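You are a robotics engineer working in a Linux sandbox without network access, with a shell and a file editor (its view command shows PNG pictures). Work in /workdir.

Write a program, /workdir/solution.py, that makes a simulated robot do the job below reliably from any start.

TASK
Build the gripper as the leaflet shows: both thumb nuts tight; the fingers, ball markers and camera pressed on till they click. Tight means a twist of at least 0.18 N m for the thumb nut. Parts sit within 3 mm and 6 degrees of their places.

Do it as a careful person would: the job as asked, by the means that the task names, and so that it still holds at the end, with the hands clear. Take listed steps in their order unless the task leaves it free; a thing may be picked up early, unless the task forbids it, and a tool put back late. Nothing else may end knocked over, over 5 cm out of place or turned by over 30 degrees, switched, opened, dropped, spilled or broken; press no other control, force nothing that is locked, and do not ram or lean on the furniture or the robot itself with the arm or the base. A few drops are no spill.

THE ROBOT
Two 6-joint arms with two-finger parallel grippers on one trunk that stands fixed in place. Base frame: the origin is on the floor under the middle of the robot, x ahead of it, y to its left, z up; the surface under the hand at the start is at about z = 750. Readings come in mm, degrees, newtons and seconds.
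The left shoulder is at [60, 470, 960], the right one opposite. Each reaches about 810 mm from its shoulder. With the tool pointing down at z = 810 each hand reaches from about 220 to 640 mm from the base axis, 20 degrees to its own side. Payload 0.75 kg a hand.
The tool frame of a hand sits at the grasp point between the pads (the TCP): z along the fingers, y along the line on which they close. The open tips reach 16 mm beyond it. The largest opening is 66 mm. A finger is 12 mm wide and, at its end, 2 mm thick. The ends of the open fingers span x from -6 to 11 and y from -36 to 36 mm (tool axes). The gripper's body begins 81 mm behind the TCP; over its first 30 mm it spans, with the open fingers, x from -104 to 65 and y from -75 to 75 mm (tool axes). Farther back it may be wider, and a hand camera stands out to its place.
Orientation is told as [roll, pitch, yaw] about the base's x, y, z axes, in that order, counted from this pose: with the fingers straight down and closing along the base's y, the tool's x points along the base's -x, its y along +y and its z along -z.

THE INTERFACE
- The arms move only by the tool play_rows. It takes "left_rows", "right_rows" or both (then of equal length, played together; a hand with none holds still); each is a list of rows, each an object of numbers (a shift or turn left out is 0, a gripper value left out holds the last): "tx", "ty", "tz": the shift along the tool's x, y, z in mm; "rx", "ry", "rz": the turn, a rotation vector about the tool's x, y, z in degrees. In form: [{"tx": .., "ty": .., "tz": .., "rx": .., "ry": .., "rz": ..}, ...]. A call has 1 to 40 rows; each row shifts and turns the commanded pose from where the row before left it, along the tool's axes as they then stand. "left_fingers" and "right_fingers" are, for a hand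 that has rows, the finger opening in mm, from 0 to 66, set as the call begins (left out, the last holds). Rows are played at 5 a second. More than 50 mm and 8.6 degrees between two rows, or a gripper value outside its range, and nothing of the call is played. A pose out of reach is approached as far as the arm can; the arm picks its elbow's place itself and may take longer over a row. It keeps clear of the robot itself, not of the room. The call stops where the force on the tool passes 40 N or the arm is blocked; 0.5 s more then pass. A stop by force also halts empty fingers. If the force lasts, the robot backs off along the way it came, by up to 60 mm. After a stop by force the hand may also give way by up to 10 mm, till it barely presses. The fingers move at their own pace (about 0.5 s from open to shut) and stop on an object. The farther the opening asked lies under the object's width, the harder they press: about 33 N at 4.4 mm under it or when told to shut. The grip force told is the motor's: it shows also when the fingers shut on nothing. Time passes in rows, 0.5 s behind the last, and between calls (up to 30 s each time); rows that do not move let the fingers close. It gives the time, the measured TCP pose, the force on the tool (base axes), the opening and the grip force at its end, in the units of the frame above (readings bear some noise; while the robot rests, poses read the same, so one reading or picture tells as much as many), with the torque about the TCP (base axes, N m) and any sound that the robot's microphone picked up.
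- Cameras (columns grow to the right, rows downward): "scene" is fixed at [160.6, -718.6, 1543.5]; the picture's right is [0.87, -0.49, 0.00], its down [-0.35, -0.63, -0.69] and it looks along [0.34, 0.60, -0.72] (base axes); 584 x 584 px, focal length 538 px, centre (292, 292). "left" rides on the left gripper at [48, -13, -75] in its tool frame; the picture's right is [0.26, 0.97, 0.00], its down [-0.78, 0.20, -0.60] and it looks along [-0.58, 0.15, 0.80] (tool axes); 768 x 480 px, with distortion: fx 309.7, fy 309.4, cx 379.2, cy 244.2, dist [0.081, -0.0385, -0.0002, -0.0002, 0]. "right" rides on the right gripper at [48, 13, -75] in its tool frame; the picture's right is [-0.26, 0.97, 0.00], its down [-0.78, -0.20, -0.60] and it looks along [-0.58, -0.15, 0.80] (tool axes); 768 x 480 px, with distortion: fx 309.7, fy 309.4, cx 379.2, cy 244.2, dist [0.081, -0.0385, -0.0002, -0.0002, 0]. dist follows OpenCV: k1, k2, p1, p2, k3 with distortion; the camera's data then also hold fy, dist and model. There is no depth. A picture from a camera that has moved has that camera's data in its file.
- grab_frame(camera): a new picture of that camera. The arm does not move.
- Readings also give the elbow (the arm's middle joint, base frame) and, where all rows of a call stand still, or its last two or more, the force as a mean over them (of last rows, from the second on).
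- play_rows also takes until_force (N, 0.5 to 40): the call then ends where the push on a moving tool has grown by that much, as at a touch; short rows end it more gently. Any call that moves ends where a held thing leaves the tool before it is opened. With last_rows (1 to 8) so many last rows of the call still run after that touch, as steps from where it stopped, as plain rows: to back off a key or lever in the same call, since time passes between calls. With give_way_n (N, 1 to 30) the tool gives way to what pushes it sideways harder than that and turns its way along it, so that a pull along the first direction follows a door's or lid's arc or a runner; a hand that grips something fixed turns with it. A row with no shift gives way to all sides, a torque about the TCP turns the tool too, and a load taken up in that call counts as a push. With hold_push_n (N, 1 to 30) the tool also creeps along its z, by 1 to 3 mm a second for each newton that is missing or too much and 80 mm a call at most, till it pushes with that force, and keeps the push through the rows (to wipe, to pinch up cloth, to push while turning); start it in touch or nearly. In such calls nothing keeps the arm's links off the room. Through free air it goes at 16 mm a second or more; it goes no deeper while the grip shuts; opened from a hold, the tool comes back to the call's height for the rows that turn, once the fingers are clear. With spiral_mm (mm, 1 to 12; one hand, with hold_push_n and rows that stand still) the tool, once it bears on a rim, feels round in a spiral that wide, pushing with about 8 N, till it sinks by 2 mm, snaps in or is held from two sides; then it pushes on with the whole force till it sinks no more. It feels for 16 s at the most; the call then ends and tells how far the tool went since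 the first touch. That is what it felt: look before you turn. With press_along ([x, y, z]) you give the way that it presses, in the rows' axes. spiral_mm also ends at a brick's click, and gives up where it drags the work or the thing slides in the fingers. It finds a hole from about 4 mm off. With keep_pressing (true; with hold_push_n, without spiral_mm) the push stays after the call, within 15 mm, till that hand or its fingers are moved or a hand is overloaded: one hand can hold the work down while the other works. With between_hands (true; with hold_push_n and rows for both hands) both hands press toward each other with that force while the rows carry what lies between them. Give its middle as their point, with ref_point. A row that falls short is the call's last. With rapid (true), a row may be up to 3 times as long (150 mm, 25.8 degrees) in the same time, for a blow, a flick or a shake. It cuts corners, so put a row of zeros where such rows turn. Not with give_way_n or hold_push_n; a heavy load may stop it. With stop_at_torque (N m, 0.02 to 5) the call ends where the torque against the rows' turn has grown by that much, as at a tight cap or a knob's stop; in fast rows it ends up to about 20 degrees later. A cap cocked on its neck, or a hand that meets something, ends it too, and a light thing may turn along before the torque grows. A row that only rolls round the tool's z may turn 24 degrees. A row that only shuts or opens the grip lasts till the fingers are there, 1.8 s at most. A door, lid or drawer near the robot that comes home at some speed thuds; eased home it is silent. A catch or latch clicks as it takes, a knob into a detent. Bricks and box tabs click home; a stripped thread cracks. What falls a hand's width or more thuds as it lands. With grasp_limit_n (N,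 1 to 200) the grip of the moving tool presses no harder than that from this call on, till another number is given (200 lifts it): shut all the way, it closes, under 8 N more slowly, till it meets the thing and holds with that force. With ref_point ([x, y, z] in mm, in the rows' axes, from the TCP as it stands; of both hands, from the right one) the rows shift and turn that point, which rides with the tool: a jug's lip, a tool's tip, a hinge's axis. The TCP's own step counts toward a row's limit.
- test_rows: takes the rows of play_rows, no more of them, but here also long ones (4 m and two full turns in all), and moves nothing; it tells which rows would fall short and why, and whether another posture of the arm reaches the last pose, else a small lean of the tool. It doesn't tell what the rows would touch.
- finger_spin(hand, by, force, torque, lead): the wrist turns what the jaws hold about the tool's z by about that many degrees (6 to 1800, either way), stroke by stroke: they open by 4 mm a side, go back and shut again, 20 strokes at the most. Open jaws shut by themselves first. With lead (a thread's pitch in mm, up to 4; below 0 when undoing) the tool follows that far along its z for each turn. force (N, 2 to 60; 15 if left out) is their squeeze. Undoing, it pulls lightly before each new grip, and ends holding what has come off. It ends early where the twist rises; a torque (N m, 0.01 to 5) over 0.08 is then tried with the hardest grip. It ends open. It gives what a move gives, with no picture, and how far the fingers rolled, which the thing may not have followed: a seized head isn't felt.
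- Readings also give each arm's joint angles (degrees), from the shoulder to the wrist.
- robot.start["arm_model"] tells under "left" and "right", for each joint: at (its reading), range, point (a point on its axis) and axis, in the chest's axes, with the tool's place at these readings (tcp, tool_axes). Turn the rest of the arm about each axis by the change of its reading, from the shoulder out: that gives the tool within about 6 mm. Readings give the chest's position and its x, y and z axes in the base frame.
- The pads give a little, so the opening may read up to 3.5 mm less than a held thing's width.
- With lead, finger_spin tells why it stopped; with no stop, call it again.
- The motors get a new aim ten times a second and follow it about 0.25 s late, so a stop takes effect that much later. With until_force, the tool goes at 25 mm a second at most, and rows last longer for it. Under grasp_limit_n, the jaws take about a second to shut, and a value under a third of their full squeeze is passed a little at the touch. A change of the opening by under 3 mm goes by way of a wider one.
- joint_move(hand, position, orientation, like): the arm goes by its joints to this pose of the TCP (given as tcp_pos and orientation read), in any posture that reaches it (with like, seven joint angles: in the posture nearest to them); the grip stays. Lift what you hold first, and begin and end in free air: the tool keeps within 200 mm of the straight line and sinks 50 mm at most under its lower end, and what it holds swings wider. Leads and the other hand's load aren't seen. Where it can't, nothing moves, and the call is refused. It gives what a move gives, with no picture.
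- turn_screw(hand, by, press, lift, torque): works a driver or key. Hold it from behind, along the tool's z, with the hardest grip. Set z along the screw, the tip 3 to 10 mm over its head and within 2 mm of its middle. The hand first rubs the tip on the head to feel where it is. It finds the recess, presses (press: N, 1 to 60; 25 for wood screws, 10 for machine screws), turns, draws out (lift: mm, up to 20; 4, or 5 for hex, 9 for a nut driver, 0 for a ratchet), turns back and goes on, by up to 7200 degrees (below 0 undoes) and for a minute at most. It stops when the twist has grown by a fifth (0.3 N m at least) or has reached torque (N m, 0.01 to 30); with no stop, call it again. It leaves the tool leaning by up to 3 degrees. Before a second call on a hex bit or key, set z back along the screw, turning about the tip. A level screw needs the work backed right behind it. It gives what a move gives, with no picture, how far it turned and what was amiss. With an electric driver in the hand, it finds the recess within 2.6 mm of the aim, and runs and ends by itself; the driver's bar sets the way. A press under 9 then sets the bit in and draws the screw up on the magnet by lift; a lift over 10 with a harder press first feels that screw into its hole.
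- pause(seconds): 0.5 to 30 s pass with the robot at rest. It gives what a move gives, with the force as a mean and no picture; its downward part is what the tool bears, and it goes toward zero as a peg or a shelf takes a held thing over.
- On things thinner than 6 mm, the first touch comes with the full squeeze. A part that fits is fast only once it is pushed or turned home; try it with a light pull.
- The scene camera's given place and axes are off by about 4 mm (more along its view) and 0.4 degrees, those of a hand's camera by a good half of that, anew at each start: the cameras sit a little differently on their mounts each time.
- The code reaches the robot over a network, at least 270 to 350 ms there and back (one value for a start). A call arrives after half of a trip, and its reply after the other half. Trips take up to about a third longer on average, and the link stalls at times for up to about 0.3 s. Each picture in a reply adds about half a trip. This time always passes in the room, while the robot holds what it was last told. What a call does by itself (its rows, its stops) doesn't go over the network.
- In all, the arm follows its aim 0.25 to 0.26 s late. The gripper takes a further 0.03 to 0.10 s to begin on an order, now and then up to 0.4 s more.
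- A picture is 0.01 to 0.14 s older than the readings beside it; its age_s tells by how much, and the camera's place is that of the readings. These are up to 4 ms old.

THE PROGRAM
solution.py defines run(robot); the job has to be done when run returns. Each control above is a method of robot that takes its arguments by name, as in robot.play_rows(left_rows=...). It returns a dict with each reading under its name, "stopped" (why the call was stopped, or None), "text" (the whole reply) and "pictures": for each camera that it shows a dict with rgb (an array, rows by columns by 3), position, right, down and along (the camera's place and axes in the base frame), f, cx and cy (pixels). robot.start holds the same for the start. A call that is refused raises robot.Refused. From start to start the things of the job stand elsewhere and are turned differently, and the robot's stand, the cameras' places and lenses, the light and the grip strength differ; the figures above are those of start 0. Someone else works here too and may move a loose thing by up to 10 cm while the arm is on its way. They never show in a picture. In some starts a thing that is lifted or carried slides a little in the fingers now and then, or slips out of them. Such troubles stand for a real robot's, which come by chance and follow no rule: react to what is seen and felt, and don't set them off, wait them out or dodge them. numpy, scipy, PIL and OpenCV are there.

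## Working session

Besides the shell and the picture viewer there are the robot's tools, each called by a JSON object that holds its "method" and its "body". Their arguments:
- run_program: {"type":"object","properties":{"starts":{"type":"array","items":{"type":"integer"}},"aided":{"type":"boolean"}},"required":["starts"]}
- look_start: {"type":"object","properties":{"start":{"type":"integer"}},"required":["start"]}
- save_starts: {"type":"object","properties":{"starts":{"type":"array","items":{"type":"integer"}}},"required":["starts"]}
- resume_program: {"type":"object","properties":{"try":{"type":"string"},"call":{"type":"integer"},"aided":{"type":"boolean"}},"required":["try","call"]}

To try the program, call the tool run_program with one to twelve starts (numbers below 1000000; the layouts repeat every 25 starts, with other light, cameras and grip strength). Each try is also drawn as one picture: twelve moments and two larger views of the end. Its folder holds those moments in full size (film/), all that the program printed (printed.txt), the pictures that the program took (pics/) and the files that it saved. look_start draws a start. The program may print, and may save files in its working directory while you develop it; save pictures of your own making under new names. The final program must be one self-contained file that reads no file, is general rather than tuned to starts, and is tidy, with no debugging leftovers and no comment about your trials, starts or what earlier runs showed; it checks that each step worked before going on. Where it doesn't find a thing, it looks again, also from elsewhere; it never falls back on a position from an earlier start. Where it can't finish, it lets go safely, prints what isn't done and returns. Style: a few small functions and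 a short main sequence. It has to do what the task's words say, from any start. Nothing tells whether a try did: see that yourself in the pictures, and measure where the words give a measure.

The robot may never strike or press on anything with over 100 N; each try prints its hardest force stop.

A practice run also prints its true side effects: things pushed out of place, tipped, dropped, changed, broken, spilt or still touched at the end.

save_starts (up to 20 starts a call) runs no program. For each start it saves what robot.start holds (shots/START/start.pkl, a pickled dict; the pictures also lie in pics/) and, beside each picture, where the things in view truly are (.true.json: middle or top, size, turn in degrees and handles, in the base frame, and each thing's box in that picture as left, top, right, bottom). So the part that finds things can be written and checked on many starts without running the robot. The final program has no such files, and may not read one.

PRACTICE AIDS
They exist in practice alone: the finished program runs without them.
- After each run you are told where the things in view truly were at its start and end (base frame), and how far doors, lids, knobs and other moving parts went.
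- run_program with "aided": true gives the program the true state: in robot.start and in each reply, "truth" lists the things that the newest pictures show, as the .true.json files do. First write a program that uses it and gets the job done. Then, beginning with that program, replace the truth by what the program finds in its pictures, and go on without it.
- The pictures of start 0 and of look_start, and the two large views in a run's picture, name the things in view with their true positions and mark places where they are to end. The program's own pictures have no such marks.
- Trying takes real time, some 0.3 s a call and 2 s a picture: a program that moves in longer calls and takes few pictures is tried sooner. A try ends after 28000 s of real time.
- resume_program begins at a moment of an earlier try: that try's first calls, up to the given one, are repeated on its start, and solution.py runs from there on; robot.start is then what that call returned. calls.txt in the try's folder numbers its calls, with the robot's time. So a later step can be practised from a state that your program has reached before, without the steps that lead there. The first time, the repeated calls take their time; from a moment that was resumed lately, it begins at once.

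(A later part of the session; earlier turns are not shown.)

{"method": "run_program", "body": {"starts": [0,2,19,12], "aided": true}}

```text
start 0: the program ran to its end; ended at 255 s after 189 calls; force stops 0; side effects: none; picture: runs/007_start0/film.png
truly, at the start (base frame, mm): gripper base middle [430.0, 14.0, 789.0], turned 0.0 degrees; stepper motor middle [390.0, 377.0, 777.0], turned 71.0 degrees; guide deck middle [611.0, 365.0, 773.0], turned -91.0 degrees; brass pinion middle [777.0, -351.0, 762.0], turned 60.0 degrees; slotted cover middle [531.0, 290.0, 769.0], turned -90.0 degrees; toothed rack middle [539.0, -247.0, 770.0], turned 132.0 degrees; toothed rack middle [520.0, -148.0, 770.0], turned 74.0 degrees; thumb nut middle [411.0, -509.0, 761.0], turned 99.0 degrees; thumb nut middle [507.0, -425.0, 761.0], turned 74.0 degrees; gripper finger middle [592.0, -151.0, 781.0], turned -113.0 degrees; gripper finger middle [544.0, -505.0, 785.0], turned 149.0 degrees; ball marker middle [777.0, -412.0, 775.0], turned -70.0 degrees; ball marker middle [688.0, -319.0, 775.0], turned 129.0 degrees; wrist camera middle [582.0, -398.0, 772.0], turned 155.0 degrees; motor tray middle [535.0, 290.0, 758.0], turned -90.0 degrees; gripper leaflet middle [734.0, -66.0, 883.0], turned -93.0 degrees
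truly, at the end (base frame, mm): gripper base middle [430.0, 14.0, 789.0], turned 0.0 degrees; stepper motor middle [390.0, 377.0, 777.0], turned 71.0 degrees; driver board middle [457.0, 250.0, 769.0], turned -90.0 degrees; guide deck middle [611.0, 365.0, 773.0], turned -91.0 degrees; brass pinion middle [777.0, -351.0, 762.0], turned 60.0 degrees; slotted cover middle [531.0, 290.0, 769.0], turned -90.0 degrees; toothed rack middle [539.0, -247.0, 770.0], turned 132.0 degrees; thumb nut middle [411.0, -509.0, 761.0], turned 99.0 degrees; thumb nut middle [507.0, -425.0, 761.0], turned 74.0 degrees; gripper finger middle [544.0, -505.0, 785.0], turned 149.0 degrees; ball marker middle [777.0, -412.0, 775.0], turned -70.0 degrees; ball marker middle [688.0, -319.0, 775.0], turned 129.0 degrees; wrist camera middle [582.0, -398.0, 772.0], turned 155.0 degrees; violet test lamp middle [686.0, -686.0, 792.0], turned 142.0 degrees; finger tray middle [502.0, -453.0, 756.0], turned -90.0 degrees
truly, parts that move: table scale tare button slides from 0 (shut) to 2 (open) mm: -0 at the start, -0 to -0 on the way, -0 at the end

start 2: the program ran to its end; ended at 331 s after 209 calls; force stops 5, the hardest at 68 N; side effects: none; picture: runs/007_start2/film.png
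truly, at the start (base frame, mm): gripper base middle [465.0, -11.0, 789.0], turned 139.0 degrees; driver board middle [457.0, 350.0, 769.0], turned -90.0 degrees; guide deck middle [629.0, 342.0, 774.0], turned 77.0 degrees; brass pinion middle [494.0, -173.0, 762.0], turned -86.0 degrees; slotted cover middle [531.0, 390.0, 769.0], turned -90.0 degrees; toothed rack middle [690.0, -228.0, 756.0], turned 105.0 degrees; toothed rack middle [583.0, -492.0, 770.0], turned 76.0 degrees; thumb nut middle [439.0, -377.0, 761.0], turned -19.0 degrees; thumb nut middle [445.0, -478.0, 757.0], turned -151.0 degrees; gripper finger middle [783.0, -290.0, 781.0], turned -118.0 degrees; gripper finger middle [418.0, -202.0, 781.0], turned 160.0 degrees; ball marker middle [529.0, -306.0, 779.0], turned 21.0 degrees; ball marker middle [537.0, -344.0, 779.0], turned -122.0 degrees; wrist camera middle [545.0, -176.0, 768.0], turned 98.0 degrees; table scale tare button middle [444.0, 620.0, 769.0], slid to -0.0 (shut 0.0, open 2.0); table scale middle [530.0, 675.0, 759.0], turned -90.0 degrees
truly, at the end (base frame, mm): gripper base middle [465.0, -11.0, 789.0], turned 139.0 degrees; stepper motor middle [480.0, 549.0, 777.0], turned 115.0 degrees; driver board middle [457.0, 350.0, 769.0], turned -90.0 degrees; guide deck middle [629.0, 342.0, 774.0], turned 77.0 degrees; brass pinion middle [445.0, -125.0, 762.0], turned -40.0 degrees; slotted cover middle [531.0, 390.0, 769.0], turned -90.0 degrees; toothed rack middle [583.0, -492.0, 770.0], turned 76.0 degrees; thumb nut middle [439.0, -377.0, 761.0], turned -19.0 degrees; thumb nut middle [445.0, -478.0, 757.0], turned -151.0 degrees; gripper finger middle [783.0, -290.0, 781.0], turned -118.0 degrees; gripper finger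 middle [416.0, -162.0, 758.0], turned -122.0 degrees; ball marker middle [529.0, -306.0, 779.0], turned 21.0 degrees; ball marker middle [537.0, -344.0, 779.0], turned -122.0 degrees; violet test lamp middle [686.0, -586.0, 792.0], turned 142.0 degrees; test lamp switch middle [667.0, -611.0, 779.0], turned to 7.0 degrees (shut -7.0, open 7.0); finger tray middle [535.0, -330.0, 756.0], turned -90.0 degrees
truly, parts that move: table scale tare button slides from 0 (shut) to 2 (open) mm: -0 at the start, -0 to -0 on the way, -0 at the end; test lamp switch turns from -7 (shut) to 7 (open) degrees: 7 at the start, 7 to 7 on the way, 7 at the end

start 19: the program ran to its end; ended at 357 s after 221 calls; force stops 2, the hardest at 48 N; side effects: none; picture: runs/007_start19/film.png
truly, at the start (base frame, mm): gripper base middle [499.0, 123.0, 789.0], turned -20.0 degrees; stepper motor middle [541.0, 569.0, 777.0], turned -3.0 degrees; driver board middle [491.0, 377.0, 769.0], turned -91.0 degrees; guide deck middle [648.0, 413.0, 774.0], turned -91.0 degrees; brass pinion middle [498.0, -219.0, 766.0], turned -25.0 degrees; slotted cover middle [566.0, 415.0, 769.0], turned -91.0 degrees; toothed rack middle [538.0, -36.0, 770.0], turned -75.0 degrees; toothed rack middle [648.0, -299.0, 774.0], turned -72.0 degrees; thumb nut middle [559.0, -356.0, 761.0], turned 19.0 degrees; thumb nut middle [617.0, -445.0, 757.0], turned -150.0 degrees; gripper finger middle [482.0, -306.0, 785.0], turned 21.0 degrees; gripper finger middle [468.0, -442.0, 781.0], turned -22.0 degrees; ball marker middle [599.0, -339.0, 779.0], turned 13.0 degrees; ball marker middle [500.0, -106.0, 775.0], turned 77.0 degrees; wrist camera middle [522.0, -432.0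, 768.0], turned 23.0 degrees; finger tray middle [585.0, -280.0, 756.0], turned -90.0 degrees
truly, at the end (base frame, mm): gripper base middle [498.0, 119.0, 789.0], turned -18.0 degrees; stepper motor middle [541.0, 569.0, 777.0], turned -3.0 degrees; guide deck middle [536.0, 388.0, 774.0], turned -30.0 degrees; brass pinion middle [475.0, -141.0, 766.0], turned -18.0 degrees; slotted cover middle [467.0, 353.0, 769.0], turned -40.0 degrees; toothed rack middle [538.0, -36.0, 770.0], turned -75.0 degrees; toothed rack middle [639.0, -251.0, 774.0], turned -74.0 degrees; thumb nut middle [550.0, -305.0, 761.0], turned 17.0 degrees; thumb nut middle [617.0, -445.0, 757.0], turned -150.0 degrees; gripper finger middle [475.0, -252.0, 785.0], turned 19.0 degrees; gripper finger middle [468.0, -442.0, 781.0], turned -22.0 degrees; ball marker middle [590.0, -289.0, 779.0], turned 11.0 degrees; ball marker middle [500.0, -106.0, 775.0], turned 77.0 degrees; wrist camera middle [522.0, -432.0, 768.0], turned 23.0 degrees; motor tray middle [479.0, 365.0, 758.0], turned -57.0 degrees; gripper leaflet middle [797.0, 62.0, 883.0], turned -87.0 degrees

start 12: the program ran to its end; ended at 332 s after 203 calls; force stops 2, the hardest at 46 N; side effects: none; picture: runs/007_start12/film.png
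truly, at the start (base frame, mm): gripper base middle [535.0, 38.0, 789.0], turned -86.0 degrees; stepper motor middle [431.0, 426.0, 781.0], turned -7.0 degrees; driver board middle [436.0, 347.0, 769.0], turned -103.0 degrees; guide deck middle [597.0, 350.0, 774.0], turned -103.0 degrees; brass pinion middle [496.0, -240.0, 762.0], turned -127.0 degrees; slotted cover middle [517.0, 369.0, 769.0], turned -103.0 degrees; toothed rack middle [511.0, -397.0, 774.0], turned 21.0 degrees; toothed rack middle [603.0, -194.0, 770.0], turned 13.0 degrees; thumb nut middle [572.0, -355.0, 761.0], turned 39.0 degrees; thumb nut middle [462.0, -469.0, 761.0], turned -145.0 degrees; gripper finger middle [677.0, -289.0, 781.0], turned 7.0 degrees; gripper finger middle [401.0, -181.0, 781.0], turned 37.0 degrees; ball marker middle [404.0, -1.0, 775.0], turned 137.0 degrees; wrist camera middle [487.0, -309.0, 772.0], turned -148.0 degrees; finger tray middle [535.0, -380.0, 756.0], turned -90.0 degrees; motor tray middle [521.0, 368.0, 758.0], turned -103.0 degrees
truly, at the end (base frame, mm): gripper base middle [535.0, 38.0, 789.0], turned -86.0 degrees; stepper motor middle [431.0, 426.0, 781.0], turned -7.0 degrees; driver board middle [436.0, 347.0, 769.0], turned -103.0 degrees; guide deck middle [597.0, 350.0, 774.0], turned -103.0 degrees; brass pinion middle [496.0, -240.0, 762.0], turned -127.0 degrees; slotted cover middle [517.0, 369.0, 769.0], turned -103.0 degrees; toothed rack middle [525.0, -388.0, 774.0], turned 21.0 degrees; toothed rack middle [603.0, -194.0, 770.0], turned 13.0 degrees; thumb nut middle [587.0, -346.0, 761.0], turned 39.0 degrees; thumb nut middle [476.0, -460.0, 761.0], turned -144.0 degrees; gripper finger middle [678.0, -289.0,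 781.0], turned 3.0 degrees; gripper finger middle [401.0, -181.0, 781.0], turned 37.0 degrees; ball marker middle [404.0, -1.0, 775.0], turned 137.0 degrees; ball marker middle [586.0, -561.0, 775.0], turned -46.0 degrees; wrist camera middle [502.0, -300.0, 772.0], turned -148.0 degrees; motor tray middle [521.0, 368.0, 758.0], turned -103.0 degrees
truly, parts that move: table scale tare button slides from 0 (shut) to 2 (open) mm: -0 at the start, -0 to -0 on the way, -0 at the end
```

```bash
cd /workdir; for s in 2 19 12; do echo == $s; awk '{ if ($0 !~ /None pics/ && !d) {print prev2; print prev; print; d=1} prev2=prev; prev=$0}' runs/007_start$s/log.txt | cut -c1-260; done; tail -16 runs/007_start0/log.txt | cut -c1-100 | sed -n '2~2p'; python3 -c "
import pickle,collections
for s in (0,2,19,12):
    d=pickle.load(open(f'runs/007_start{s}/views.pkl','rb'));print(s,collections.Counter(v['name'] for v in d))"
```

```text
== 2
right go [ 452.  -203.4  859. ] err [ 2.  -1.9 -4.9] [-0.2  0.6 -0.1] F [8.5, 4.6, -3.3] None pics [] t 35.5 3.9
right go [ 463.6 -131.   859. ] err [ 1.5 -3.9  0.7] [-0.2 -0.1  0.1] F [-9.2, -10.8, 1.2] None pics [] t 39.3 2.7
right go [ 524.4 -215.   859. ] err [-39.3  68.6  63.6] [ -3.9  -8.  137.7] F [-9.5, -9.1, 7.4] stopped in row 7 (right hand): the force on the tool passed its limit at 40 N (the readings are from after the stop); the commanded pose is now the measured one pic
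== 19
right go [ 569.2 -386.4  930. ] err [-133.2  164.6  -75.8] [  -1.2    0.5 -157.9] F [0.2, -0.5, -4.6] None pics [] t 52.9 2.0
right go [ 600.  -453.5  930. ] err [-218.6  285.4  -63.8] [   0.3    1.3 -157.7] F [-7.7, -5.9, 0.7] None pics [] t 57.1 2.5
right go [ 600.  -453.5  806. ] err [-212.8  290.4  -39.5] [   1.     2.1 -158.2] F [0.7, 1.5, 2.6] stopped in row 4 (right hand): the force on the tool passed its limit at 48 N (the readings are from after the stop); the commanded pose is now the measured one
== 12
right go [ 572.1 -564.4  843. ] err [-284.   160.8   11.6] [ 22.1  79.8 -16.7] F [7.4, -0.7, -6.7] None pics [] t 148.4 1.5
right go [ 584.5 -575.2  843. ] err [-298.1  163.8    3.5] [ 22.2  78.7 -16.5] F [0.1, 1.7, 4.0] None pics [] t 151.9 2.6
right go [ 598.8 -567.3  843. ] err [-309.4  148.1    5.6] [ 12.2  83.4 -29.4] F [-0.7, 0.4, 4.2] stopped in row 9 (right hand): the force on the tool passed its limit at 46 N (the readings are from after the stop); the commanded pose is now the measured one p
right go [410 -70 860] err [ 148.7 -523.4  309.3] [ -40.7  -60.4 -110.5] F [-7.7, -0.9, -3.7] None p
right go [410 -70 860] err [ 152.7 -524.   300.7] [ -41.2  -60.1 -109.8] F [16.1, 2.4, 3.8] None pic
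right go [410 -70 860] err [ 150.4 -523.8  303.2] [ -41.1  -60.1 -109.6] F [-6.3, 0.1, -4.5] None pi
right go [410 -70 860] err [ 146.4 -523.9  311.8] [ -40.6  -60.4 -110.4] F [-13.4, -1.1, -4.4] None 
right go [410 -70 860] err [ 149.8 -524.4  308.4] [ -40.8  -60.2 -110.1] F [6.5, 1.4, 2.8] None pics
right go [410 -70 860] err [ 149.9 -523.4  306.9] [ -41.2  -60.1 -110.1] F [-2.1, 0.2, -1.9] None pi
right go [410 -70 860] err [ 151.1 -524.   300.6] [ -41.3  -59.8 -109.6] F [7.3, 0.7, 0.2] None pics
right go [410 -70 860] err [ 147.5 -524.4  310.4] [ -40.3  -60.1 -110.2] F [-13.6, -1.5, -5.3] None 
0 Counter({'nut': 16, 'rack': 12, 'finger': 8, 'camera': 8, 'motor': 8, 'board': 8, 'cover': 6, 'base': 4, 'deck': 1})
2 Counter({'nut': 16, 'marker': 10, 'pinion': 8, 'rack': 8, 'finger': 8, 'motor': 8, 'board': 8, 'cover': 8, 'camera': 4, 'base': 2})
19 Counter({'finger': 16, 'base': 11, 'nut': 10, 'pinion': 8, 'marker': 8, 'camera': 8, 'motor': 8, 'board': 8, 'cover': 7, 'rack': 1, 'deck': 1})
12 Counter({'marker': 12, 'pinion': 8, 'rack': 8, 'nut': 8, 'finger': 8, 'camera': 8, 'motor': 8, 'board': 8, 'cover': 8, 'base': 1, 'deck': 1})
```

View /workdir/runs/007_start19/film.png

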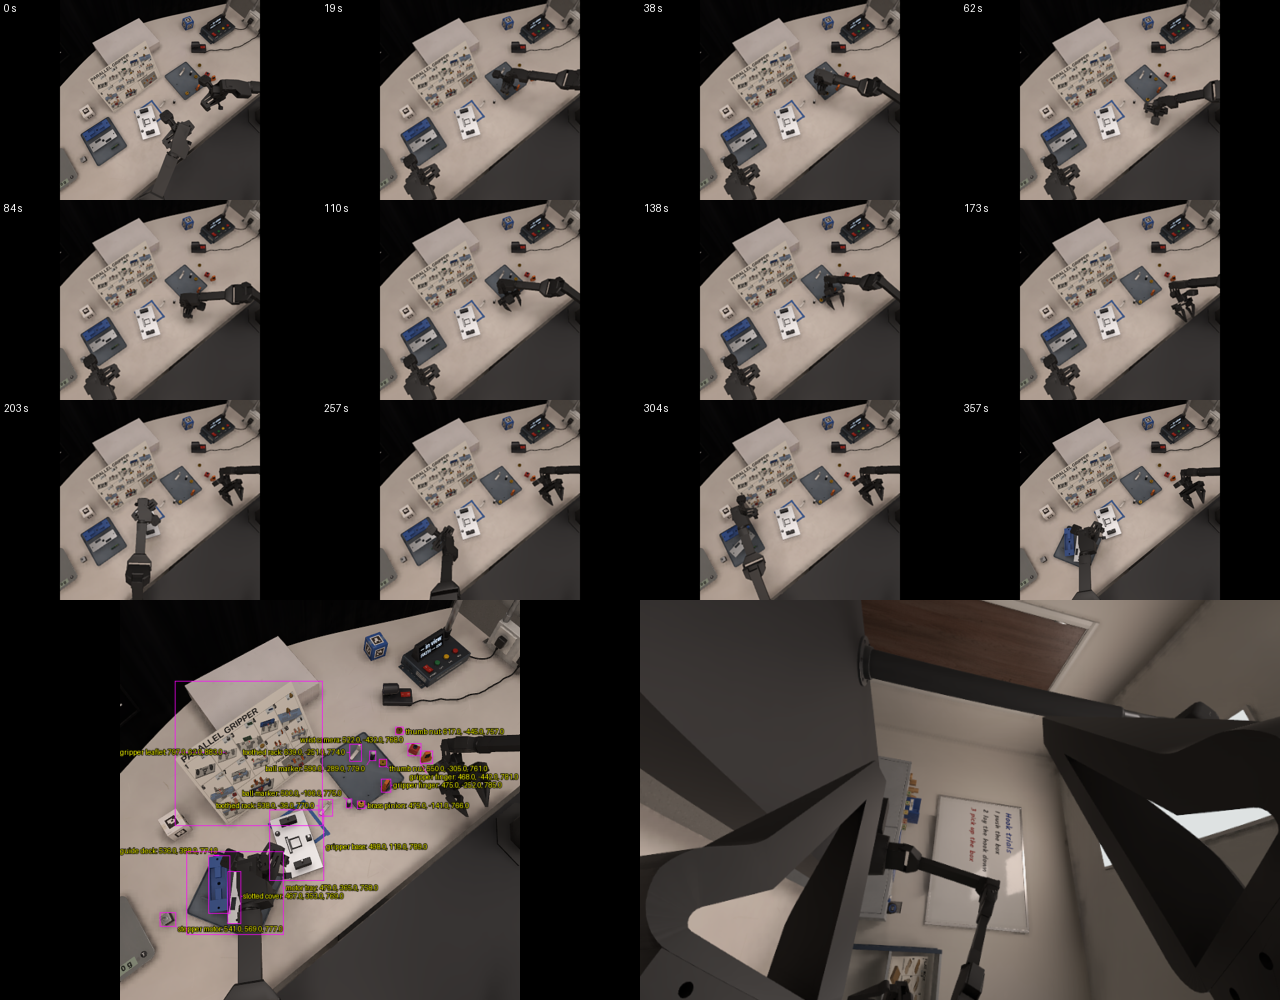

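```bash
cd /workdir && cat > dev/crops.py <<'E'
import pickle,numpy as np,cv2,sys,collections
sys.path.insert(0,'dev')
from kin import *
V=[]
for s in (0,2,19,12):
    for v in pickle.load(open(f'runs/007_start{s}/views.pkl','rb')):
        p=np.array(v['read'][v['side']+'_tcp_pos'])
        if np.linalg.norm(p-v['cmd'][0])<25: v['start']=s;V.append(v)
pickle.dump(V,open('tmp/V7.pkl','wb'))
print(collections.Counter((v['name'],v['start']) for v in V))
def crop(v,n=400):
    p=v['pic'];C=np.array([p['right'],p['down'],p['along']]);X=C@(np.array(v['truth']['centre'])-p['position'])
    u=X[:2]/X[2]*p['f']+[p['cx'],p['cy']];h=int(p['f']*(max(v['truth']['size'])*.6+12)/X[2])
    im=cv2.getRectSubPix(p['rgb'],(2*h,2*h),tuple(u))
    return cv2.resize(im,(n,n),interpolation=cv2.INTER_CUBIC)[::-1,::-1,::-1]
for nm in set(v['name'] for v in V):
    L=[crop(v) for v in V if v['name']==nm][:8]
    L+=[L[0]*0]*(8-len(L))
    cv2.imwrite(f'tmp/c_{nm}.png',np.vstack([np.hstack(L[:4]),np.hstack(L[4:])]))
E
python3 dev/crops.py
```

```text
Counter({('base', 19): 11, ('motor', 2): 8, ('pinion', 19): 8, ('pinion', 12): 8, ('motor', 12): 8, ('pinion', 2): 7, ('base', 0): 4, ('rack', 0): 4, ('base', 2): 2, ('base', 12): 1, ('board', 12): 1})
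```

```bash
mkdir -p /workdir/src && cd /workdir && cat > src/a_geom.py <<'E'
import itertools

import cv2
import numpy as np
from scipy import ndimage
from scipy.spatial.transform import Rotation

# ---------------------------------------------------------------- poses (4 x 4 matrices; mm and degrees)


def shift(x=0.0, y=0.0, z=0.0):
    pose = np.eye(4)
    pose[:3, 3] = x, y, z
    return pose


def turn(x=0.0, y=0.0, z=0.0):
    pose = np.eye(4)
    pose[:3, :3] = cv2.Rodrigues(np.radians([x, y, z], dtype=float))[0]
    return pose


def inv(pose):
    out = np.eye(4)
    out[:3, :3] = pose[:3, :3].T
    out[:3, 3] = -pose[:3, :3].T @ pose[:3, 3]
    return out


def apply(pose, points):
    return np.asarray(points, float) @ pose[:3, :3].T + pose[:3, 3]


def rotvec(pose):
    return Rotation.from_matrix(pose[:3, :3]).as_rotvec(degrees=True)


def twist(pose):
    return np.r_[pose[:3, 3], rotvec(pose)]


def untwist(six):
    return shift(*six[:3]) @ turn(*six[3:])


def norm(vector):
    return float(np.linalg.norm(vector))


def heading(vector):
    return float(np.degrees(np.arctan2(vector[1], vector[0])))


def wrap(angle, period=360.0):
    return (angle + period / 2) % period - period / 2


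def gap_between(a, b):
    """Distance and angle between two poses."""
    step = twist(inv(a) @ b)
    return norm(step[:3]), norm(step[3:])


def blend(a, b, part):
    return a @ untwist(twist(inv(a) @ b) * part)


DOWN = turn(y=180)

E
cat > dev/old_arm.py <<'E'

SHOULDER = {"left": np.array([60, 470, 960.0]), "right": np.array([60, -470, 960.0])}
SPIN = {"left": -1, "right": 1}
ELBOW_OUT, UPPER, FORE, HAND = 59.55, 300.0, 300.0, 199.75
def fk(side,q):
    s=SPIN[side]
    return shift(*SHOULDER[side])@turn(z=s*q[0])@turn(y=q[1])@shift(ELBOW_OUT,0,UPPER)@turn(y=q[2])@shift(z=FORE)@turn(z=s*q[3])@turn(y=q[4])@turn(z=s*q[5])@shift(z=HAND)
def ik(side,T,reach=596):
    U=np.hypot(ELBOW_OUT,UPPER);UA=np.degrees(np.arctan2(ELBOW_OUT,UPPER))
    w=T[:3,3]-HAND*T[:3,2]-SHOULDER[side];d=norm(w)
    if d>reach or d<150:return None
    a1=heading(w);el=np.degrees(np.arctan2(np.hypot(w[0],w[1]),w[2]))
    b=np.degrees(np.arccos((U*U+d*d-300**2)/(2*U*d)));g=180-np.degrees(np.arccos((U*U+300**2-d*d)/(2*U*300)))
    q2=el-b-UA;q3=g+UA
    M=((turn(z=a1)@turn(y=q2+q3)).T@T)[:3,:3]
    q5=np.degrees(np.arccos(np.clip(M[2,2],-1,1)));q4=heading(M[:2,2]);q6=heading([-M[2,0],M[2,1]]);s=SPIN[side]
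    q=np.array([s*a1,q2,q3,s*q4,q5,s*q6])
    if reach<600 and not(-100<q2<67 and abs(q4)<120 and 12<q5<121 and abs(q6)<168):return None
    return q
def pose_of(r,side):
    T=shift(*r[side+'_tcp_pos']);T[:3,:3]=Rotation.from_euler('xyz',r[side+'_orientation'],degrees=True).as_matrix()
    return T@DOWN
import pickle,time
LOG=open('log.txt','w');REC=[]
def log(*a):print(*a,file=LOG,flush=True)
class Arm:
    def __init__(s,robot,side):
        s.r=robot;s.side=side;s.last=robot.start;s.cmd=s.T=pose_of(s.last,side)
    def took(s,r,tag):
        s.last=r;s.T=pose_of(r,s.side)
        e=ik(s.side,s.cmd,605.8)-ik(s.side,s.T,605.8)
        log(s.side,tag,np.round(s.cmd[:3,3],1),'err',np.round(s.T[:3,3]-s.cmd[:3,3],1),'lag',np.round(e,2),r[s.side+'_force'],r['clock'],r['stopped'])
        REC.append((s.side,tag,s.cmd,s.T,r[s.side+'_force'],r[s.side+'_ft_torque']))
        if r['stopped'] or gap_between(s.cmd,s.T)[0]>35:
            log(r['text']);s.cmd=s.T
    def play(s,poses,fingers=None,**kw):
        for k in range(0,len(poses),40):
            rows=[]
            for T in poses[k:k+40]:
                rows.append(dict(zip(('tx','ty','tz','rx','ry','rz'),map(float,twist(inv(s.cmd)@T)))));s.cmd=T
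            a={s.side+'_rows':rows}
            if fingers is not None:a[s.side+'_fingers']=fingers
            s.took(s.r.play_rows(**a,**kw),'play')
    def go(s,T,step=45,**kw):
        q0=ik(s.side,s.cmd,605.8);q1=ik(s.side,T,605.8)
        for n in range(1,200):
            P=[fk(s.side,q0+(q1-q0)*i/n) for i in range(n+1)]
            G=np.array([gap_between(a,b) for a,b in zip(P,P[1:])])
            if G[:,0].max()<step and G[:,1].max()<8.4:break
        s.play(P[1:],**kw)
    def jm(s,T):
        o=Rotation.from_matrix((T@DOWN)[:3,:3]).as_euler('xyz',degrees=True);q=ik(s.side,T,605.8)
        s.cmd=T
        s.took(s.r.joint_move(hand=s.side,position=T[:3,3].tolist(),orientation=o.tolist(),like=[float(v) for v in np.insert(q,2,0)]),'jm')
def cam_in_tool(st,side):
    p=st['pictures'][side];C=shift(*p['position']);C[:3,:3]=np.array([p['right'],p['down'],p['along']]).T
    return inv(pose_of(st,side))@C
E
cat src/a_geom.py dev/old_arm.py > solution.py; cat >> solution.py <<'E'
def run(robot):
    A={s:Arm(robot,s) for s in('left','right')}
    data=[]
    for s in A:A[s].jm(shift(330,-450*SPIN[s],1000)@DOWN)
    log(A['left'].last['text'])
    T={}
    for c in('scene','left','right'):
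        g=robot.grab_frame(camera=c)
        for t in g['truth']:T[t['name'],tuple(t['centre'])]=t
    things=[t for t in T.values() if 'size' in t and t['name'].split()[-1] not in('tray','leaflet','scale','lamp')]
    bx=[t for t in things if t['name']=='gripper base'][0]['centre'][0]
    want={430:('base','rack','board'),499:('finger','camera','base'),465:('marker','nut','cover'),410:('deck',),516:('deck','motor','nut'),512:('deck','rack')}[int(bx)]
    for side in('right','left'):
      a=A[side];CT=cam_in_tool(robot.start,side)
      for t in things:
        c=np.array(t['centre']);nm=t['name'].split()[-1]
        if nm not in want:continue
        if nm!='base' and (side=='left')!=(nm in('motor','board','deck','cover')):continue
        az=heading(c-SHOULDER[side])
        if norm((c-SHOULDER[side])[:2])>640:continue
        big=nm in('base','deck','cover')
        views=[(y,0,0) for y in(-140,-70,0,70,140)]+[(90,-30,0),(0,-30,0),(-90,-30,0)]
        if big:views+=[(y,-15*(abs(y)<90),k) for k in(-1,1) for y in(-140,-70,0,70,140)[::k]]
        first=True
        for y,pit,k in views:
            R=turn(z=az+y)@turn(y=pit)@DOWN;C=R@CT
            ray=C[:3,:3]@np.array([0,-.4,1]);top=t['foot_top_z'][1]
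            z=top+(40 if not big or k else 80)
            for o in things:
                if norm((np.array(o['centre'])-c)[:2])<o['size'][0]/2+75+60*big:z=max(z,o['foot_top_z'][1]+34)
            cc=c+k*45*turn(z=t['yaw'])[:3,0]
            camz=z+C[2,3];cam=cc-ray*(camz-c[2])/-ray[2];P=shift(*(cam-C[:3,3]))@R
            if ik(side,P,590) is None or (P[0,3]>560 and abs(P[1,3])<380):continue
            if first:a.go(shift(z=920-P[2,3])@P) if ik(side,shift(z=920-P[2,3])@P,603) is not None else a.go(shift(z=30)@P);first=False
            a.go(P);g=robot.grab_frame(camera=side)
            data.append(dict(name=nm,truth=t,side=side,pic=g['pictures'][side],T=a.T,cmd=a.cmd))
        if not first:a.go(shift(z=60,x=-30)@a.cmd)
      a.go(shift(330,-450*SPIN[side],1000)@DOWN)
    pickle.dump(data,open('views.pkl','wb'))
    a=A['right']
    log('repeat')
    for i in range(7):
        a.go(shift(350,-40,890)@turn(z=40)@DOWN);a.go(shift(360,-30,870)@turn(z=42)@DOWN,step=10)
    log('hands')
    a.go(shift(330,-100,950)@turn(z=90)@turn(y=-50)@DOWN)
    for yaw in(90,45,0,-45,-90,-135,-180):
        A['left'].go(shift(330,100,920)@turn(z=yaw-45+45)@DOWN)
        data.append(dict(name='hand',pic=robot.grab_frame(camera='right')['pictures']['right'],T=a.T,other=A['left'].T))
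    pickle.dump(data,open('views.pkl','wb'));pickle.dump(REC,open('rec.pkl','wb'))
E
```

```text
(no output)
```

{"method": "run_program", "body": {"starts": [0,2,19,1,17], "aided": true}}

```text
start 0: the program ran to its end; ended at 203 s after 120 calls; force stops 0; side effects: none; picture: runs/008_start0/film.png
truly, at the start (base frame, mm): gripper base middle [430.0, 14.0, 789.0], turned 0.0 degrees; stepper motor middle [390.0, 377.0, 777.0], turned 71.0 degrees; guide deck middle [611.0, 365.0, 773.0], turned -91.0 degrees; brass pinion middle [777.0, -351.0, 762.0], turned 60.0 degrees; slotted cover middle [531.0, 290.0, 769.0], turned -90.0 degrees; toothed rack middle [539.0, -247.0, 770.0], turned 132.0 degrees; toothed rack middle [520.0, -148.0, 770.0], turned 74.0 degrees; thumb nut middle [411.0, -509.0, 761.0], turned 99.0 degrees; thumb nut middle [507.0, -425.0, 761.0], turned 74.0 degrees; gripper finger middle [592.0, -151.0, 781.0], turned -113.0 degrees; gripper finger middle [544.0, -505.0, 785.0], turned 149.0 degrees; ball marker middle [777.0, -412.0, 775.0], turned -70.0 degrees; ball marker middle [688.0, -319.0, 775.0], turned 129.0 degrees; wrist camera middle [582.0, -398.0, 772.0], turned 155.0 degrees; motor tray middle [535.0, 290.0, 758.0], turned -90.0 degrees; gripper leaflet middle [734.0, -66.0, 883.0], turned -93.0 degrees
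truly, at the end (base frame, mm): gripper base middle [430.0, 14.0, 789.0], turned 0.0 degrees; stepper motor middle [390.0, 377.0, 777.0], turned 71.0 degrees; driver board middle [455.0, 250.0, 769.0], turned -90.0 degrees; guide deck middle [611.0, 365.0, 773.0], turned -91.0 degrees; brass pinion middle [777.0, -351.0, 762.0], turned 60.0 degrees; slotted cover middle [531.0, 290.0, 769.0], turned -90.0 degrees; toothed rack middle [539.0, -247.0, 770.0], turned 132.0 degrees; toothed rack middle [520.0, -148.0, 770.0], turned 74.0 degrees; thumb nut middle [411.0, -509.0, 761.0], turned 99.0 degrees; thumb nut middle [507.0, -425.0, 761.0], turned 74.0 degrees; gripper finger middle [592.0, -151.0, 781.0], turned -113.0 degrees; gripper finger middle [544.0, -505.0, 785.0], turned 149.0 degrees; ball marker middle [777.0, -412.0, 775.0], turned -70.0 degrees; ball marker middle [688.0, -319.0, 775.0], turned 129.0 degrees; wrist camera middle [582.0, -398.0, 772.0], turned 155.0 degrees; motor tray middle [535.0, 290.0, 758.0], turned -90.0 degrees
truly, parts that move: table scale tare button slides from 0 (shut) to 2 (open) mm: -0 at the start, -0 to -0 on the way, -0 at the end

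start 2: the program ran to its end; ended at 239 s after 142 calls; force stops 0; side effects: none; picture: runs/008_start2/film.png
truly, at the start (base frame, mm): gripper base middle [465.0, -11.0, 789.0], turned 139.0 degrees; driver board middle [457.0, 350.0, 769.0], turned -90.0 degrees; guide deck middle [629.0, 342.0, 774.0], turned 77.0 degrees; brass pinion middle [494.0, -173.0, 762.0], turned -86.0 degrees; slotted cover middle [531.0, 390.0, 769.0], turned -90.0 degrees; toothed rack middle [690.0, -228.0, 756.0], turned 105.0 degrees; toothed rack middle [583.0, -492.0, 770.0], turned 76.0 degrees; thumb nut middle [439.0, -377.0, 761.0], turned -19.0 degrees; thumb nut middle [445.0, -478.0, 757.0], turned -151.0 degrees; gripper finger middle [783.0, -290.0, 781.0], turned -118.0 degrees; gripper finger middle [418.0, -202.0, 781.0], turned 160.0 degrees; ball marker middle [529.0, -306.0, 779.0], turned 21.0 degrees; ball marker middle [537.0, -344.0, 779.0], turned -122.0 degrees; wrist camera middle [545.0, -176.0, 768.0], turned 98.0 degrees; table scale tare button middle [444.0, 620.0, 769.0], slid to -0.0 (shut 0.0, open 2.0); table scale middle [530.0, 675.0, 759.0], turned -90.0 degrees
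truly, at the end (base frame, mm): gripper base middle [465.0, -11.0, 789.0], turned 139.0 degrees; stepper motor middle [480.0, 549.0, 777.0], turned 115.0 degrees; driver board middle [457.0, 350.0, 769.0], turned -90.0 degrees; guide deck middle [629.0, 342.0, 774.0], turned 77.0 degrees; brass pinion middle [494.0, -173.0, 762.0], turned -86.0 degrees; slotted cover middle [531.0, 390.0, 769.0], turned -90.0 degrees; toothed rack middle [692.0, -228.0, 756.0], turned 103.0 degrees; toothed rack middle [583.0, -492.0, 770.0], turned 76.0 degrees; thumb nut middle [455.0, -380.0, 761.0], turned -55.0 degrees; thumb nut middle [423.0, -477.0, 757.0], turned 172.0 degrees; gripper finger middle [783.0, -290.0, 781.0], turned -118.0 degrees; gripper finger middle [418.0, -202.0, 781.0], turned 160.0 degrees; ball marker middle [546.0, -308.0, 779.0], turned 23.0 degrees; ball marker middle [533.0, -366.0, 762.0], turned -48.0 degrees; wrist camera middle [545.0, -176.0, 768.0], turned 98.0 degrees; finger tray middle [553.0, -332.0, 756.0], turned -88.0 degrees
truly, parts that move: table scale tare button slides from 0 (shut) to 2 (open) mm: -0 at the start, -0 to -0 on the way, -0 at the end; test lamp switch turns from -7 (shut) to 7 (open) degrees: 7 at the start, 7 to 7 on the way, 7 at the end

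start 19: the program ran to its end; ended at 200 s after 116 calls; force stops 0; side effects: none; picture: runs/008_start19/film.png
truly, at the start (base frame, mm): gripper base middle [499.0, 123.0, 789.0], turned -20.0 degrees; stepper motor middle [541.0, 569.0, 777.0], turned -3.0 degrees; driver board middle [491.0, 377.0, 769.0], turned -91.0 degrees; guide deck middle [648.0, 413.0, 774.0], turned -91.0 degrees; brass pinion middle [498.0, -219.0, 766.0], turned -25.0 degrees; slotted cover middle [566.0, 415.0, 769.0], turned -91.0 degrees; toothed rack middle [538.0, -36.0, 770.0], turned -75.0 degrees; toothed rack middle [648.0, -299.0, 774.0], turned -72.0 degrees; thumb nut middle [559.0, -356.0, 761.0], turned 19.0 degrees; thumb nut middle [617.0, -445.0, 757.0], turned -150.0 degrees; gripper finger middle [482.0, -306.0, 785.0], turned 21.0 degrees; gripper finger middle [468.0, -442.0, 781.0], turned -22.0 degrees; ball marker middle [599.0, -339.0, 779.0], turned 13.0 degrees; ball marker middle [500.0, -106.0, 775.0], turned 77.0 degrees; wrist camera middle [522.0, -432.0, 768.0], turned 23.0 degrees; finger tray middle [585.0, -280.0, 756.0], turned -90.0 degrees
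truly, at the end (base frame, mm): gripper base middle [499.0, 123.0, 789.0], turned -20.0 degrees; stepper motor middle [541.0, 569.0, 777.0], turned -3.0 degrees; driver board middle [491.0, 377.0, 769.0], turned -91.0 degrees; guide deck middle [648.0, 413.0, 774.0], turned -91.0 degrees; brass pinion middle [498.0, -219.0, 766.0], turned -25.0 degrees; slotted cover middle [566.0, 415.0, 769.0], turned -91.0 degrees; toothed rack middle [538.0, -36.0, 770.0], turned -75.0 degrees; toothed rack middle [648.0, -299.0, 774.0], turned -72.0 degrees; thumb nut middle [559.0, -356.0, 761.0], turned 19.0 degrees; thumb nut middle [617.0, -445.0, 757.0], turned -150.0 degrees; gripper finger middle [482.0, -306.0, 785.0], turned 21.0 degrees; gripper finger middle [466.0, -413.0, 781.0], turned -27.0 degrees; ball marker middle [599.0, -339.0, 779.0], turned 13.0 degrees; ball marker middle [500.0, -106.0, 775.0], turned 77.0 degrees; wrist camera middle [522.0, -432.0, 768.0], turned 23.0 degrees; finger tray middle [585.0, -280.0, 756.0], turned -90.0 degrees

start 1: the program ran to its end; ended at 177 s after 106 calls; force stops 0; side effects: none; picture: runs/008_start1/film.png
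truly, at the start (base frame, mm): gripper base middle [516.0, 4.0, 789.0], turned -85.0 degrees; stepper motor middle [596.0, 234.0, 777.0], turned 11.0 degrees; driver board middle [428.0, 416.0, 769.0], turned -103.0 degrees; guide deck middle [410.0, 221.0, 758.0], turned -161.0 degrees; brass pinion middle [708.0, -270.0, 762.0], turned 105.0 degrees; slotted cover middle [509.0, 438.0, 769.0], turned -103.0 degrees; toothed rack middle [577.0, -288.0, 774.0], turned -113.0 degrees; toothed rack middle [723.0, -436.0, 770.0], turned 124.0 degrees; thumb nut middle [434.0, -403.0, 761.0], turned -83.0 degrees; thumb nut middle [393.0, -53.0, 757.0], turned -144.0 degrees; gripper finger middle [572.0, -499.0, 781.0], turned 157.0 degrees; gripper finger middle [513.0, -481.0, 781.0], turned -136.0 degrees; ball marker middle [549.0, -188.0, 775.0], turned -127.0 degrees; ball marker middle [393.0, -215.0, 775.0], turned -74.0 degrees; wrist camera middle [605.0, -410.0, 772.0], turned 130.0 degrees; motor tray middle [513.0, 437.0, 758.0], turned -103.0 degrees
truly, at the end (base frame, mm): gripper base middle [516.0, 4.0, 789.0], turned -85.0 degrees; stepper motor middle [596.0, 234.0, 777.0], turned 11.0 degrees; driver board middle [428.0, 416.0, 769.0], turned -103.0 degrees; guide deck middle [410.0, 221.0, 758.0], turned -161.0 degrees; brass pinion middle [708.0, -270.0, 762.0], turned 105.0 degrees; slotted cover middle [509.0, 438.0, 769.0], turned -103.0 degrees; toothed rack middle [587.0, -304.0, 774.0], turned -110.0 degrees; toothed rack middle [723.0, -436.0, 770.0], turned 124.0 degrees; thumb nut middle [448.0, -425.0, 761.0], turned -81.0 degrees; thumb nut middle [393.0, -53.0, 757.0], turned -144.0 degrees; gripper finger middle [572.0,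 -499.0, 781.0], turned 157.0 degrees; gripper finger middle [513.0, -481.0, 781.0], turned -136.0 degrees; ball marker middle [549.0, -188.0, 775.0], turned -127.0 degrees; ball marker middle [393.0, -215.0, 775.0], turned -74.0 degrees; wrist camera middle [620.0, -424.0, 772.0], turned 133.0 degrees; finger tray middle [547.0, -347.0, 756.0], turned -87.0 degrees
truly, parts that move: table scale tare button slides from 0 (shut) to 2 (open) mm: -0 at the start, -0 to -0 on the way, -0 at the end

start 17: the program ran to its end; ended at 146 s after 90 calls; force stops 0; side effects: none; picture: runs/008_start17/film.png
truly, at the start (base frame, mm): gripper base middle [512.0, -66.0, 789.0], turned 0.0 degrees; stepper motor middle [507.0, 165.0, 777.0], turned 75.0 degrees; driver board middle [507.0, 250.0, 769.0], turned -90.0 degrees; guide deck middle [470.0, 436.0, 758.0], turned 176.0 degrees; brass pinion middle [593.0, -239.0, 762.0], turned 26.0 degrees; slotted cover middle [581.0, 290.0, 769.0], turned -90.0 degrees; toothed rack middle [500.0, -284.0, 770.0], turned 173.0 degrees; toothed rack middle [773.0, -445.0, 770.0], turned -3.0 degrees; thumb nut middle [647.0, -417.0, 761.0], turned -175.0 degrees; thumb nut middle [444.0, -538.0, 757.0], turned -73.0 degrees; gripper finger middle [600.0, -469.0, 785.0], turned -136.0 degrees; gripper finger middle [501.0, -584.0, 781.0], turned -71.0 degrees; ball marker middle [505.0, -206.0, 775.0], turned -5.0 degrees; ball marker middle [465.0, -158.0, 775.0], turned 51.0 degrees; wrist camera middle [572.0, -625.0, 768.0], turned 37.0 degrees; motor tray middle [585.0, 290.0, 758.0], turned -90.0 degrees
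truly, at the end (base frame, mm): gripper base middle [512.0, -66.0, 789.0], turned 0.0 degrees; stepper motor middle [507.0, 165.0, 777.0], turned 75.0 degrees; driver board middle [507.0, 250.0, 769.0], turned -90.0 degrees; guide deck middle [470.0, 436.0, 758.0], turned 176.0 degrees; brass pinion middle [593.0, -239.0, 762.0], turned 26.0 degrees; slotted cover middle [581.0, 290.0, 769.0], turned -90.0 degrees; toothed rack middle [500.0, -284.0, 770.0], turned 173.0 degrees; toothed rack middle [773.0, -445.0, 770.0], turned -3.0 degrees; thumb nut middle [647.0, -417.0, 761.0], turned -175.0 degrees; thumb nut middle [444.0, -538.0, 757.0], turned -73.0 degrees; gripper finger middle [600.0, -469.0, 785.0], turned -136.0 degrees; gripper finger middle [501.0, -584.0, 781.0], turned -71.0 degrees; ball marker middle [505.0, -206.0, 775.0], turned -5.0 degrees; ball marker middle [465.0, -158.0, 775.0], turned 51.0 degrees; wrist camera middle [572.0, -625.0, 768.0], turned 37.0 degrees; motor tray middle [585.0, 290.0, 758.0], turned -90.0 degrees
truly, parts that move: table scale tare button slides from 0 (shut) to 2 (open) mm: -0 at the start, -0 to -0 on the way, -0 at the end
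```

```bash
cd /workdir && cat > dev/crops.py <<'E'
import pickle,numpy as np,cv2,sys,collections,os
os.chdir('tmp');exec(open('../src/a_geom.py').read()+open('../dev/old_arm.py').read());os.chdir('..')
V=[]
for s in (0,2,19,1,17):
    for v in pickle.load(open(f'runs/008_start{s}/views.pkl','rb')):
        v['start']=s;V.append(v)
    R=pickle.load(open(f'runs/008_start{s}/rec.pkl','rb'));low=[]
    for a,b in zip(R,R[1:]):
        if a[0]==b[0]:
            q0,q1=ik(a[0],a[2],605.8),ik(a[0],b[2],605.8)
            low.append(min(apply(fk(a[0],q0+(q1-q0)*t),[[0,36,16],[0,-36,16]])[:,2].min() for t in np.linspace(0,1,20)))
    print(s,'lowest commanded fingertip',np.round(sorted(low)[:4]))
pickle.dump(V,open('tmp/V8.pkl','wb'))
print(collections.Counter((v['name'],v['start']) for v in V))
def crop(v,n=400):
    p=v['pic'];C=np.array([p['right'],p['down'],p['along']]);X=C@(np.array(v['truth']['centre'])-p['position'])
    u=X[:2]/X[2]*p['f']+[p['cx'],p['cy']];h=int(p['f']*(max(v['truth']['size'])*.6+12)/X[2])
    im=cv2.getRectSubPix(p['rgb'],(2*h,2*h),tuple(u))
    return cv2.resize(im,(n,n),interpolation=cv2.INTER_CUBIC)[::-1,::-1,::-1]
for nm in set(v['name'] for v in V)-{'hand'}:
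    L=[crop(v) for v in V if v['name']==nm][:8]
    L+=[L[0]*0]*(8-len(L))
    cv2.imwrite(f'tmp/c_{nm}.png',np.vstack([np.hstack(L[:4]),np.hstack(L[4:])]))
B=[v['pic']['rgb'][::-1,::-1,::-1] for v in V if v['name']=='base' and v['start']==19]
cv2.imwrite('tmp/c_base.png',np.vstack([np.hstack(B[i:i+2]) for i in(0,2,8)]))
B=[v['pic']['rgb'][::-1,::-1,::-1] for v in V if v['name']=='hand' and v['start']==19]
cv2.imwrite('tmp/c_hand.png',np.vstack([np.hstack(B[i:i+2]) for i in(0,2,4)]))
E
python3 dev/crops.py; grep -A15 repeat runs/008_start0/log.txt | sed -n '3~2p' | cut -c1-150;  grep -A15 repeat runs/008_start1/log.txt | sed -n '3~2p'| cut -c1-150; head -4 runs/008_start0/log.txt | cut -c1-200
```

```text
0 lowest commanded fingertip [780. 797. 798. 800.]
2 lowest commanded fingertip [760. 764. 781. 785.]
19 lowest commanded fingertip [808. 812. 812. 822.]
1 lowest commanded fingertip [764. 785. 787. 787.]
17 lowest commanded fingertip [787. 787. 787. 787.]
Counter({('cover', 2): 18, ('deck', 1): 17, ('deck', 17): 17, ('rack', 0): 16, ('marker', 2): 16, ('finger', 19): 15, ('nut', 1): 15, ('base', 0): 14, ('nut', 2): 14, ('base', 19): 13, ('camera', 19): 8, ('rack', 17): 8, ('board', 0): 7, ('hand', 0): 7, ('hand', 2): 7, ('hand', 19): 7, ('hand', 1): 7, ('hand', 17): 7})
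right play [360. -30. 870.] err [-6.5 -5.3 -9.5] lag [-0.29 -0.19 -1.56  0.08 -0.02 -0.11] [-7.3, -9.9, 0.6] 165.6 None
right play [360. -30. 870.] err [-7.2 -5.4 -9.8] lag [-0.28  0.01 -1.98 -0.1   0.35 -0.15] [-7.5, -10.0, 1.2] 168.1 None
right play [360. -30. 870.] err [-6.1 -5.  -9.7] lag [-0.28 -0.23 -1.52  0.1   0.08 -0.3 ] [-7.8, -9.7, 1.0] 170.6 None
right play [360. -30. 870.] err [ -6.1  -4.3 -10.6] lag [-0.25 -0.38 -1.42 -0.1   0.17 -0.32] [-7.0, -10.0, 1.3] 173.1 None
right play [360. -30. 870.] err [-6.3 -5.3 -9.8] lag [-0.24 -0.21 -1.57 -0.02  0.04 -0.12] [-7.9, -9.5, 0.7] 175.8 None
right play [360. -30. 870.] err [-6.1 -5.  -9.8] lag [-0.28 -0.24 -1.53  0.1   0.09 -0.4 ] [-7.5, -9.7, 0.6] 178.2 None
right play [360. -30. 870.] err [-6.2 -4.8 -9.5] lag [-0.26 -0.22 -1.49  0.    0.07 -0.26] [-6.9, -9.8, 0.6] 180.8 None
right play [360. -30. 870.] err [-6.6 -4.9 -9.6] lag [-0.34 -0.1  -1.73  0.13  0.26 -0.17] [-7.1, -9.8, 0.9] 139.5 None
right play [360. -30. 870.] err [-6.1 -3.9 -9.9] lag [-0.28 -0.33 -1.37 -0.07  0.17 -0.06] [-8.3, -10.5, 0.2] 142.1 None
right play [360. -30. 870.] err [-6.6 -4.7 -9.8] lag [-0.26 -0.27 -1.47 -0.12  0.01 -0.12] [-8.1, -10.7, 1.1] 144.6 None
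right play [360. -30. 870.] err [ -5.4  -4.4 -10. ] lag [-0.25 -0.45 -1.18  0.1  -0.05 -0.37] [-7.0, -10.7, 0.2] 147.0 None
right play [360. -30. 870.] err [-6.2 -4.3 -8.8] lag [-0.23 -0.15 -1.47 -0.17  0.12  0.02] [-8.5, -11.3, -0.4] 149.7 None
right play [360. -30. 870.] err [-5.3 -4.5 -9. ] lag [-0.25 -0.3  -1.25  0.12 -0.03 -0.47] [-8.5, -10.8, 1.1] 152.2 None
right play [360. -30. 870.] err [-6.4 -4.7 -9.8] lag [-0.26 -0.22 -1.56 -0.09  0.15  0.07] [-6.4, -8.9, 0.7] 154.7 None
left jm [ 330.  450. 1000.] err [ 0.5 -0.6 -4.3] lag [-0.28 -1.04  0.12  0.22 -0.2  -0.22] [7.8, -2.4, 2.2] 2.2 None
right jm [ 330. -450. 1000.] err [-0.2  1.5 -4.6] lag [-0.25 -1.05  0.07 -0.1  -0.32 -0.12] [6.3, 2.2, 1.2] 4.1 None
clock: 2.2
left_tcp_pos: [330.5, 449.4, 995.7]
```

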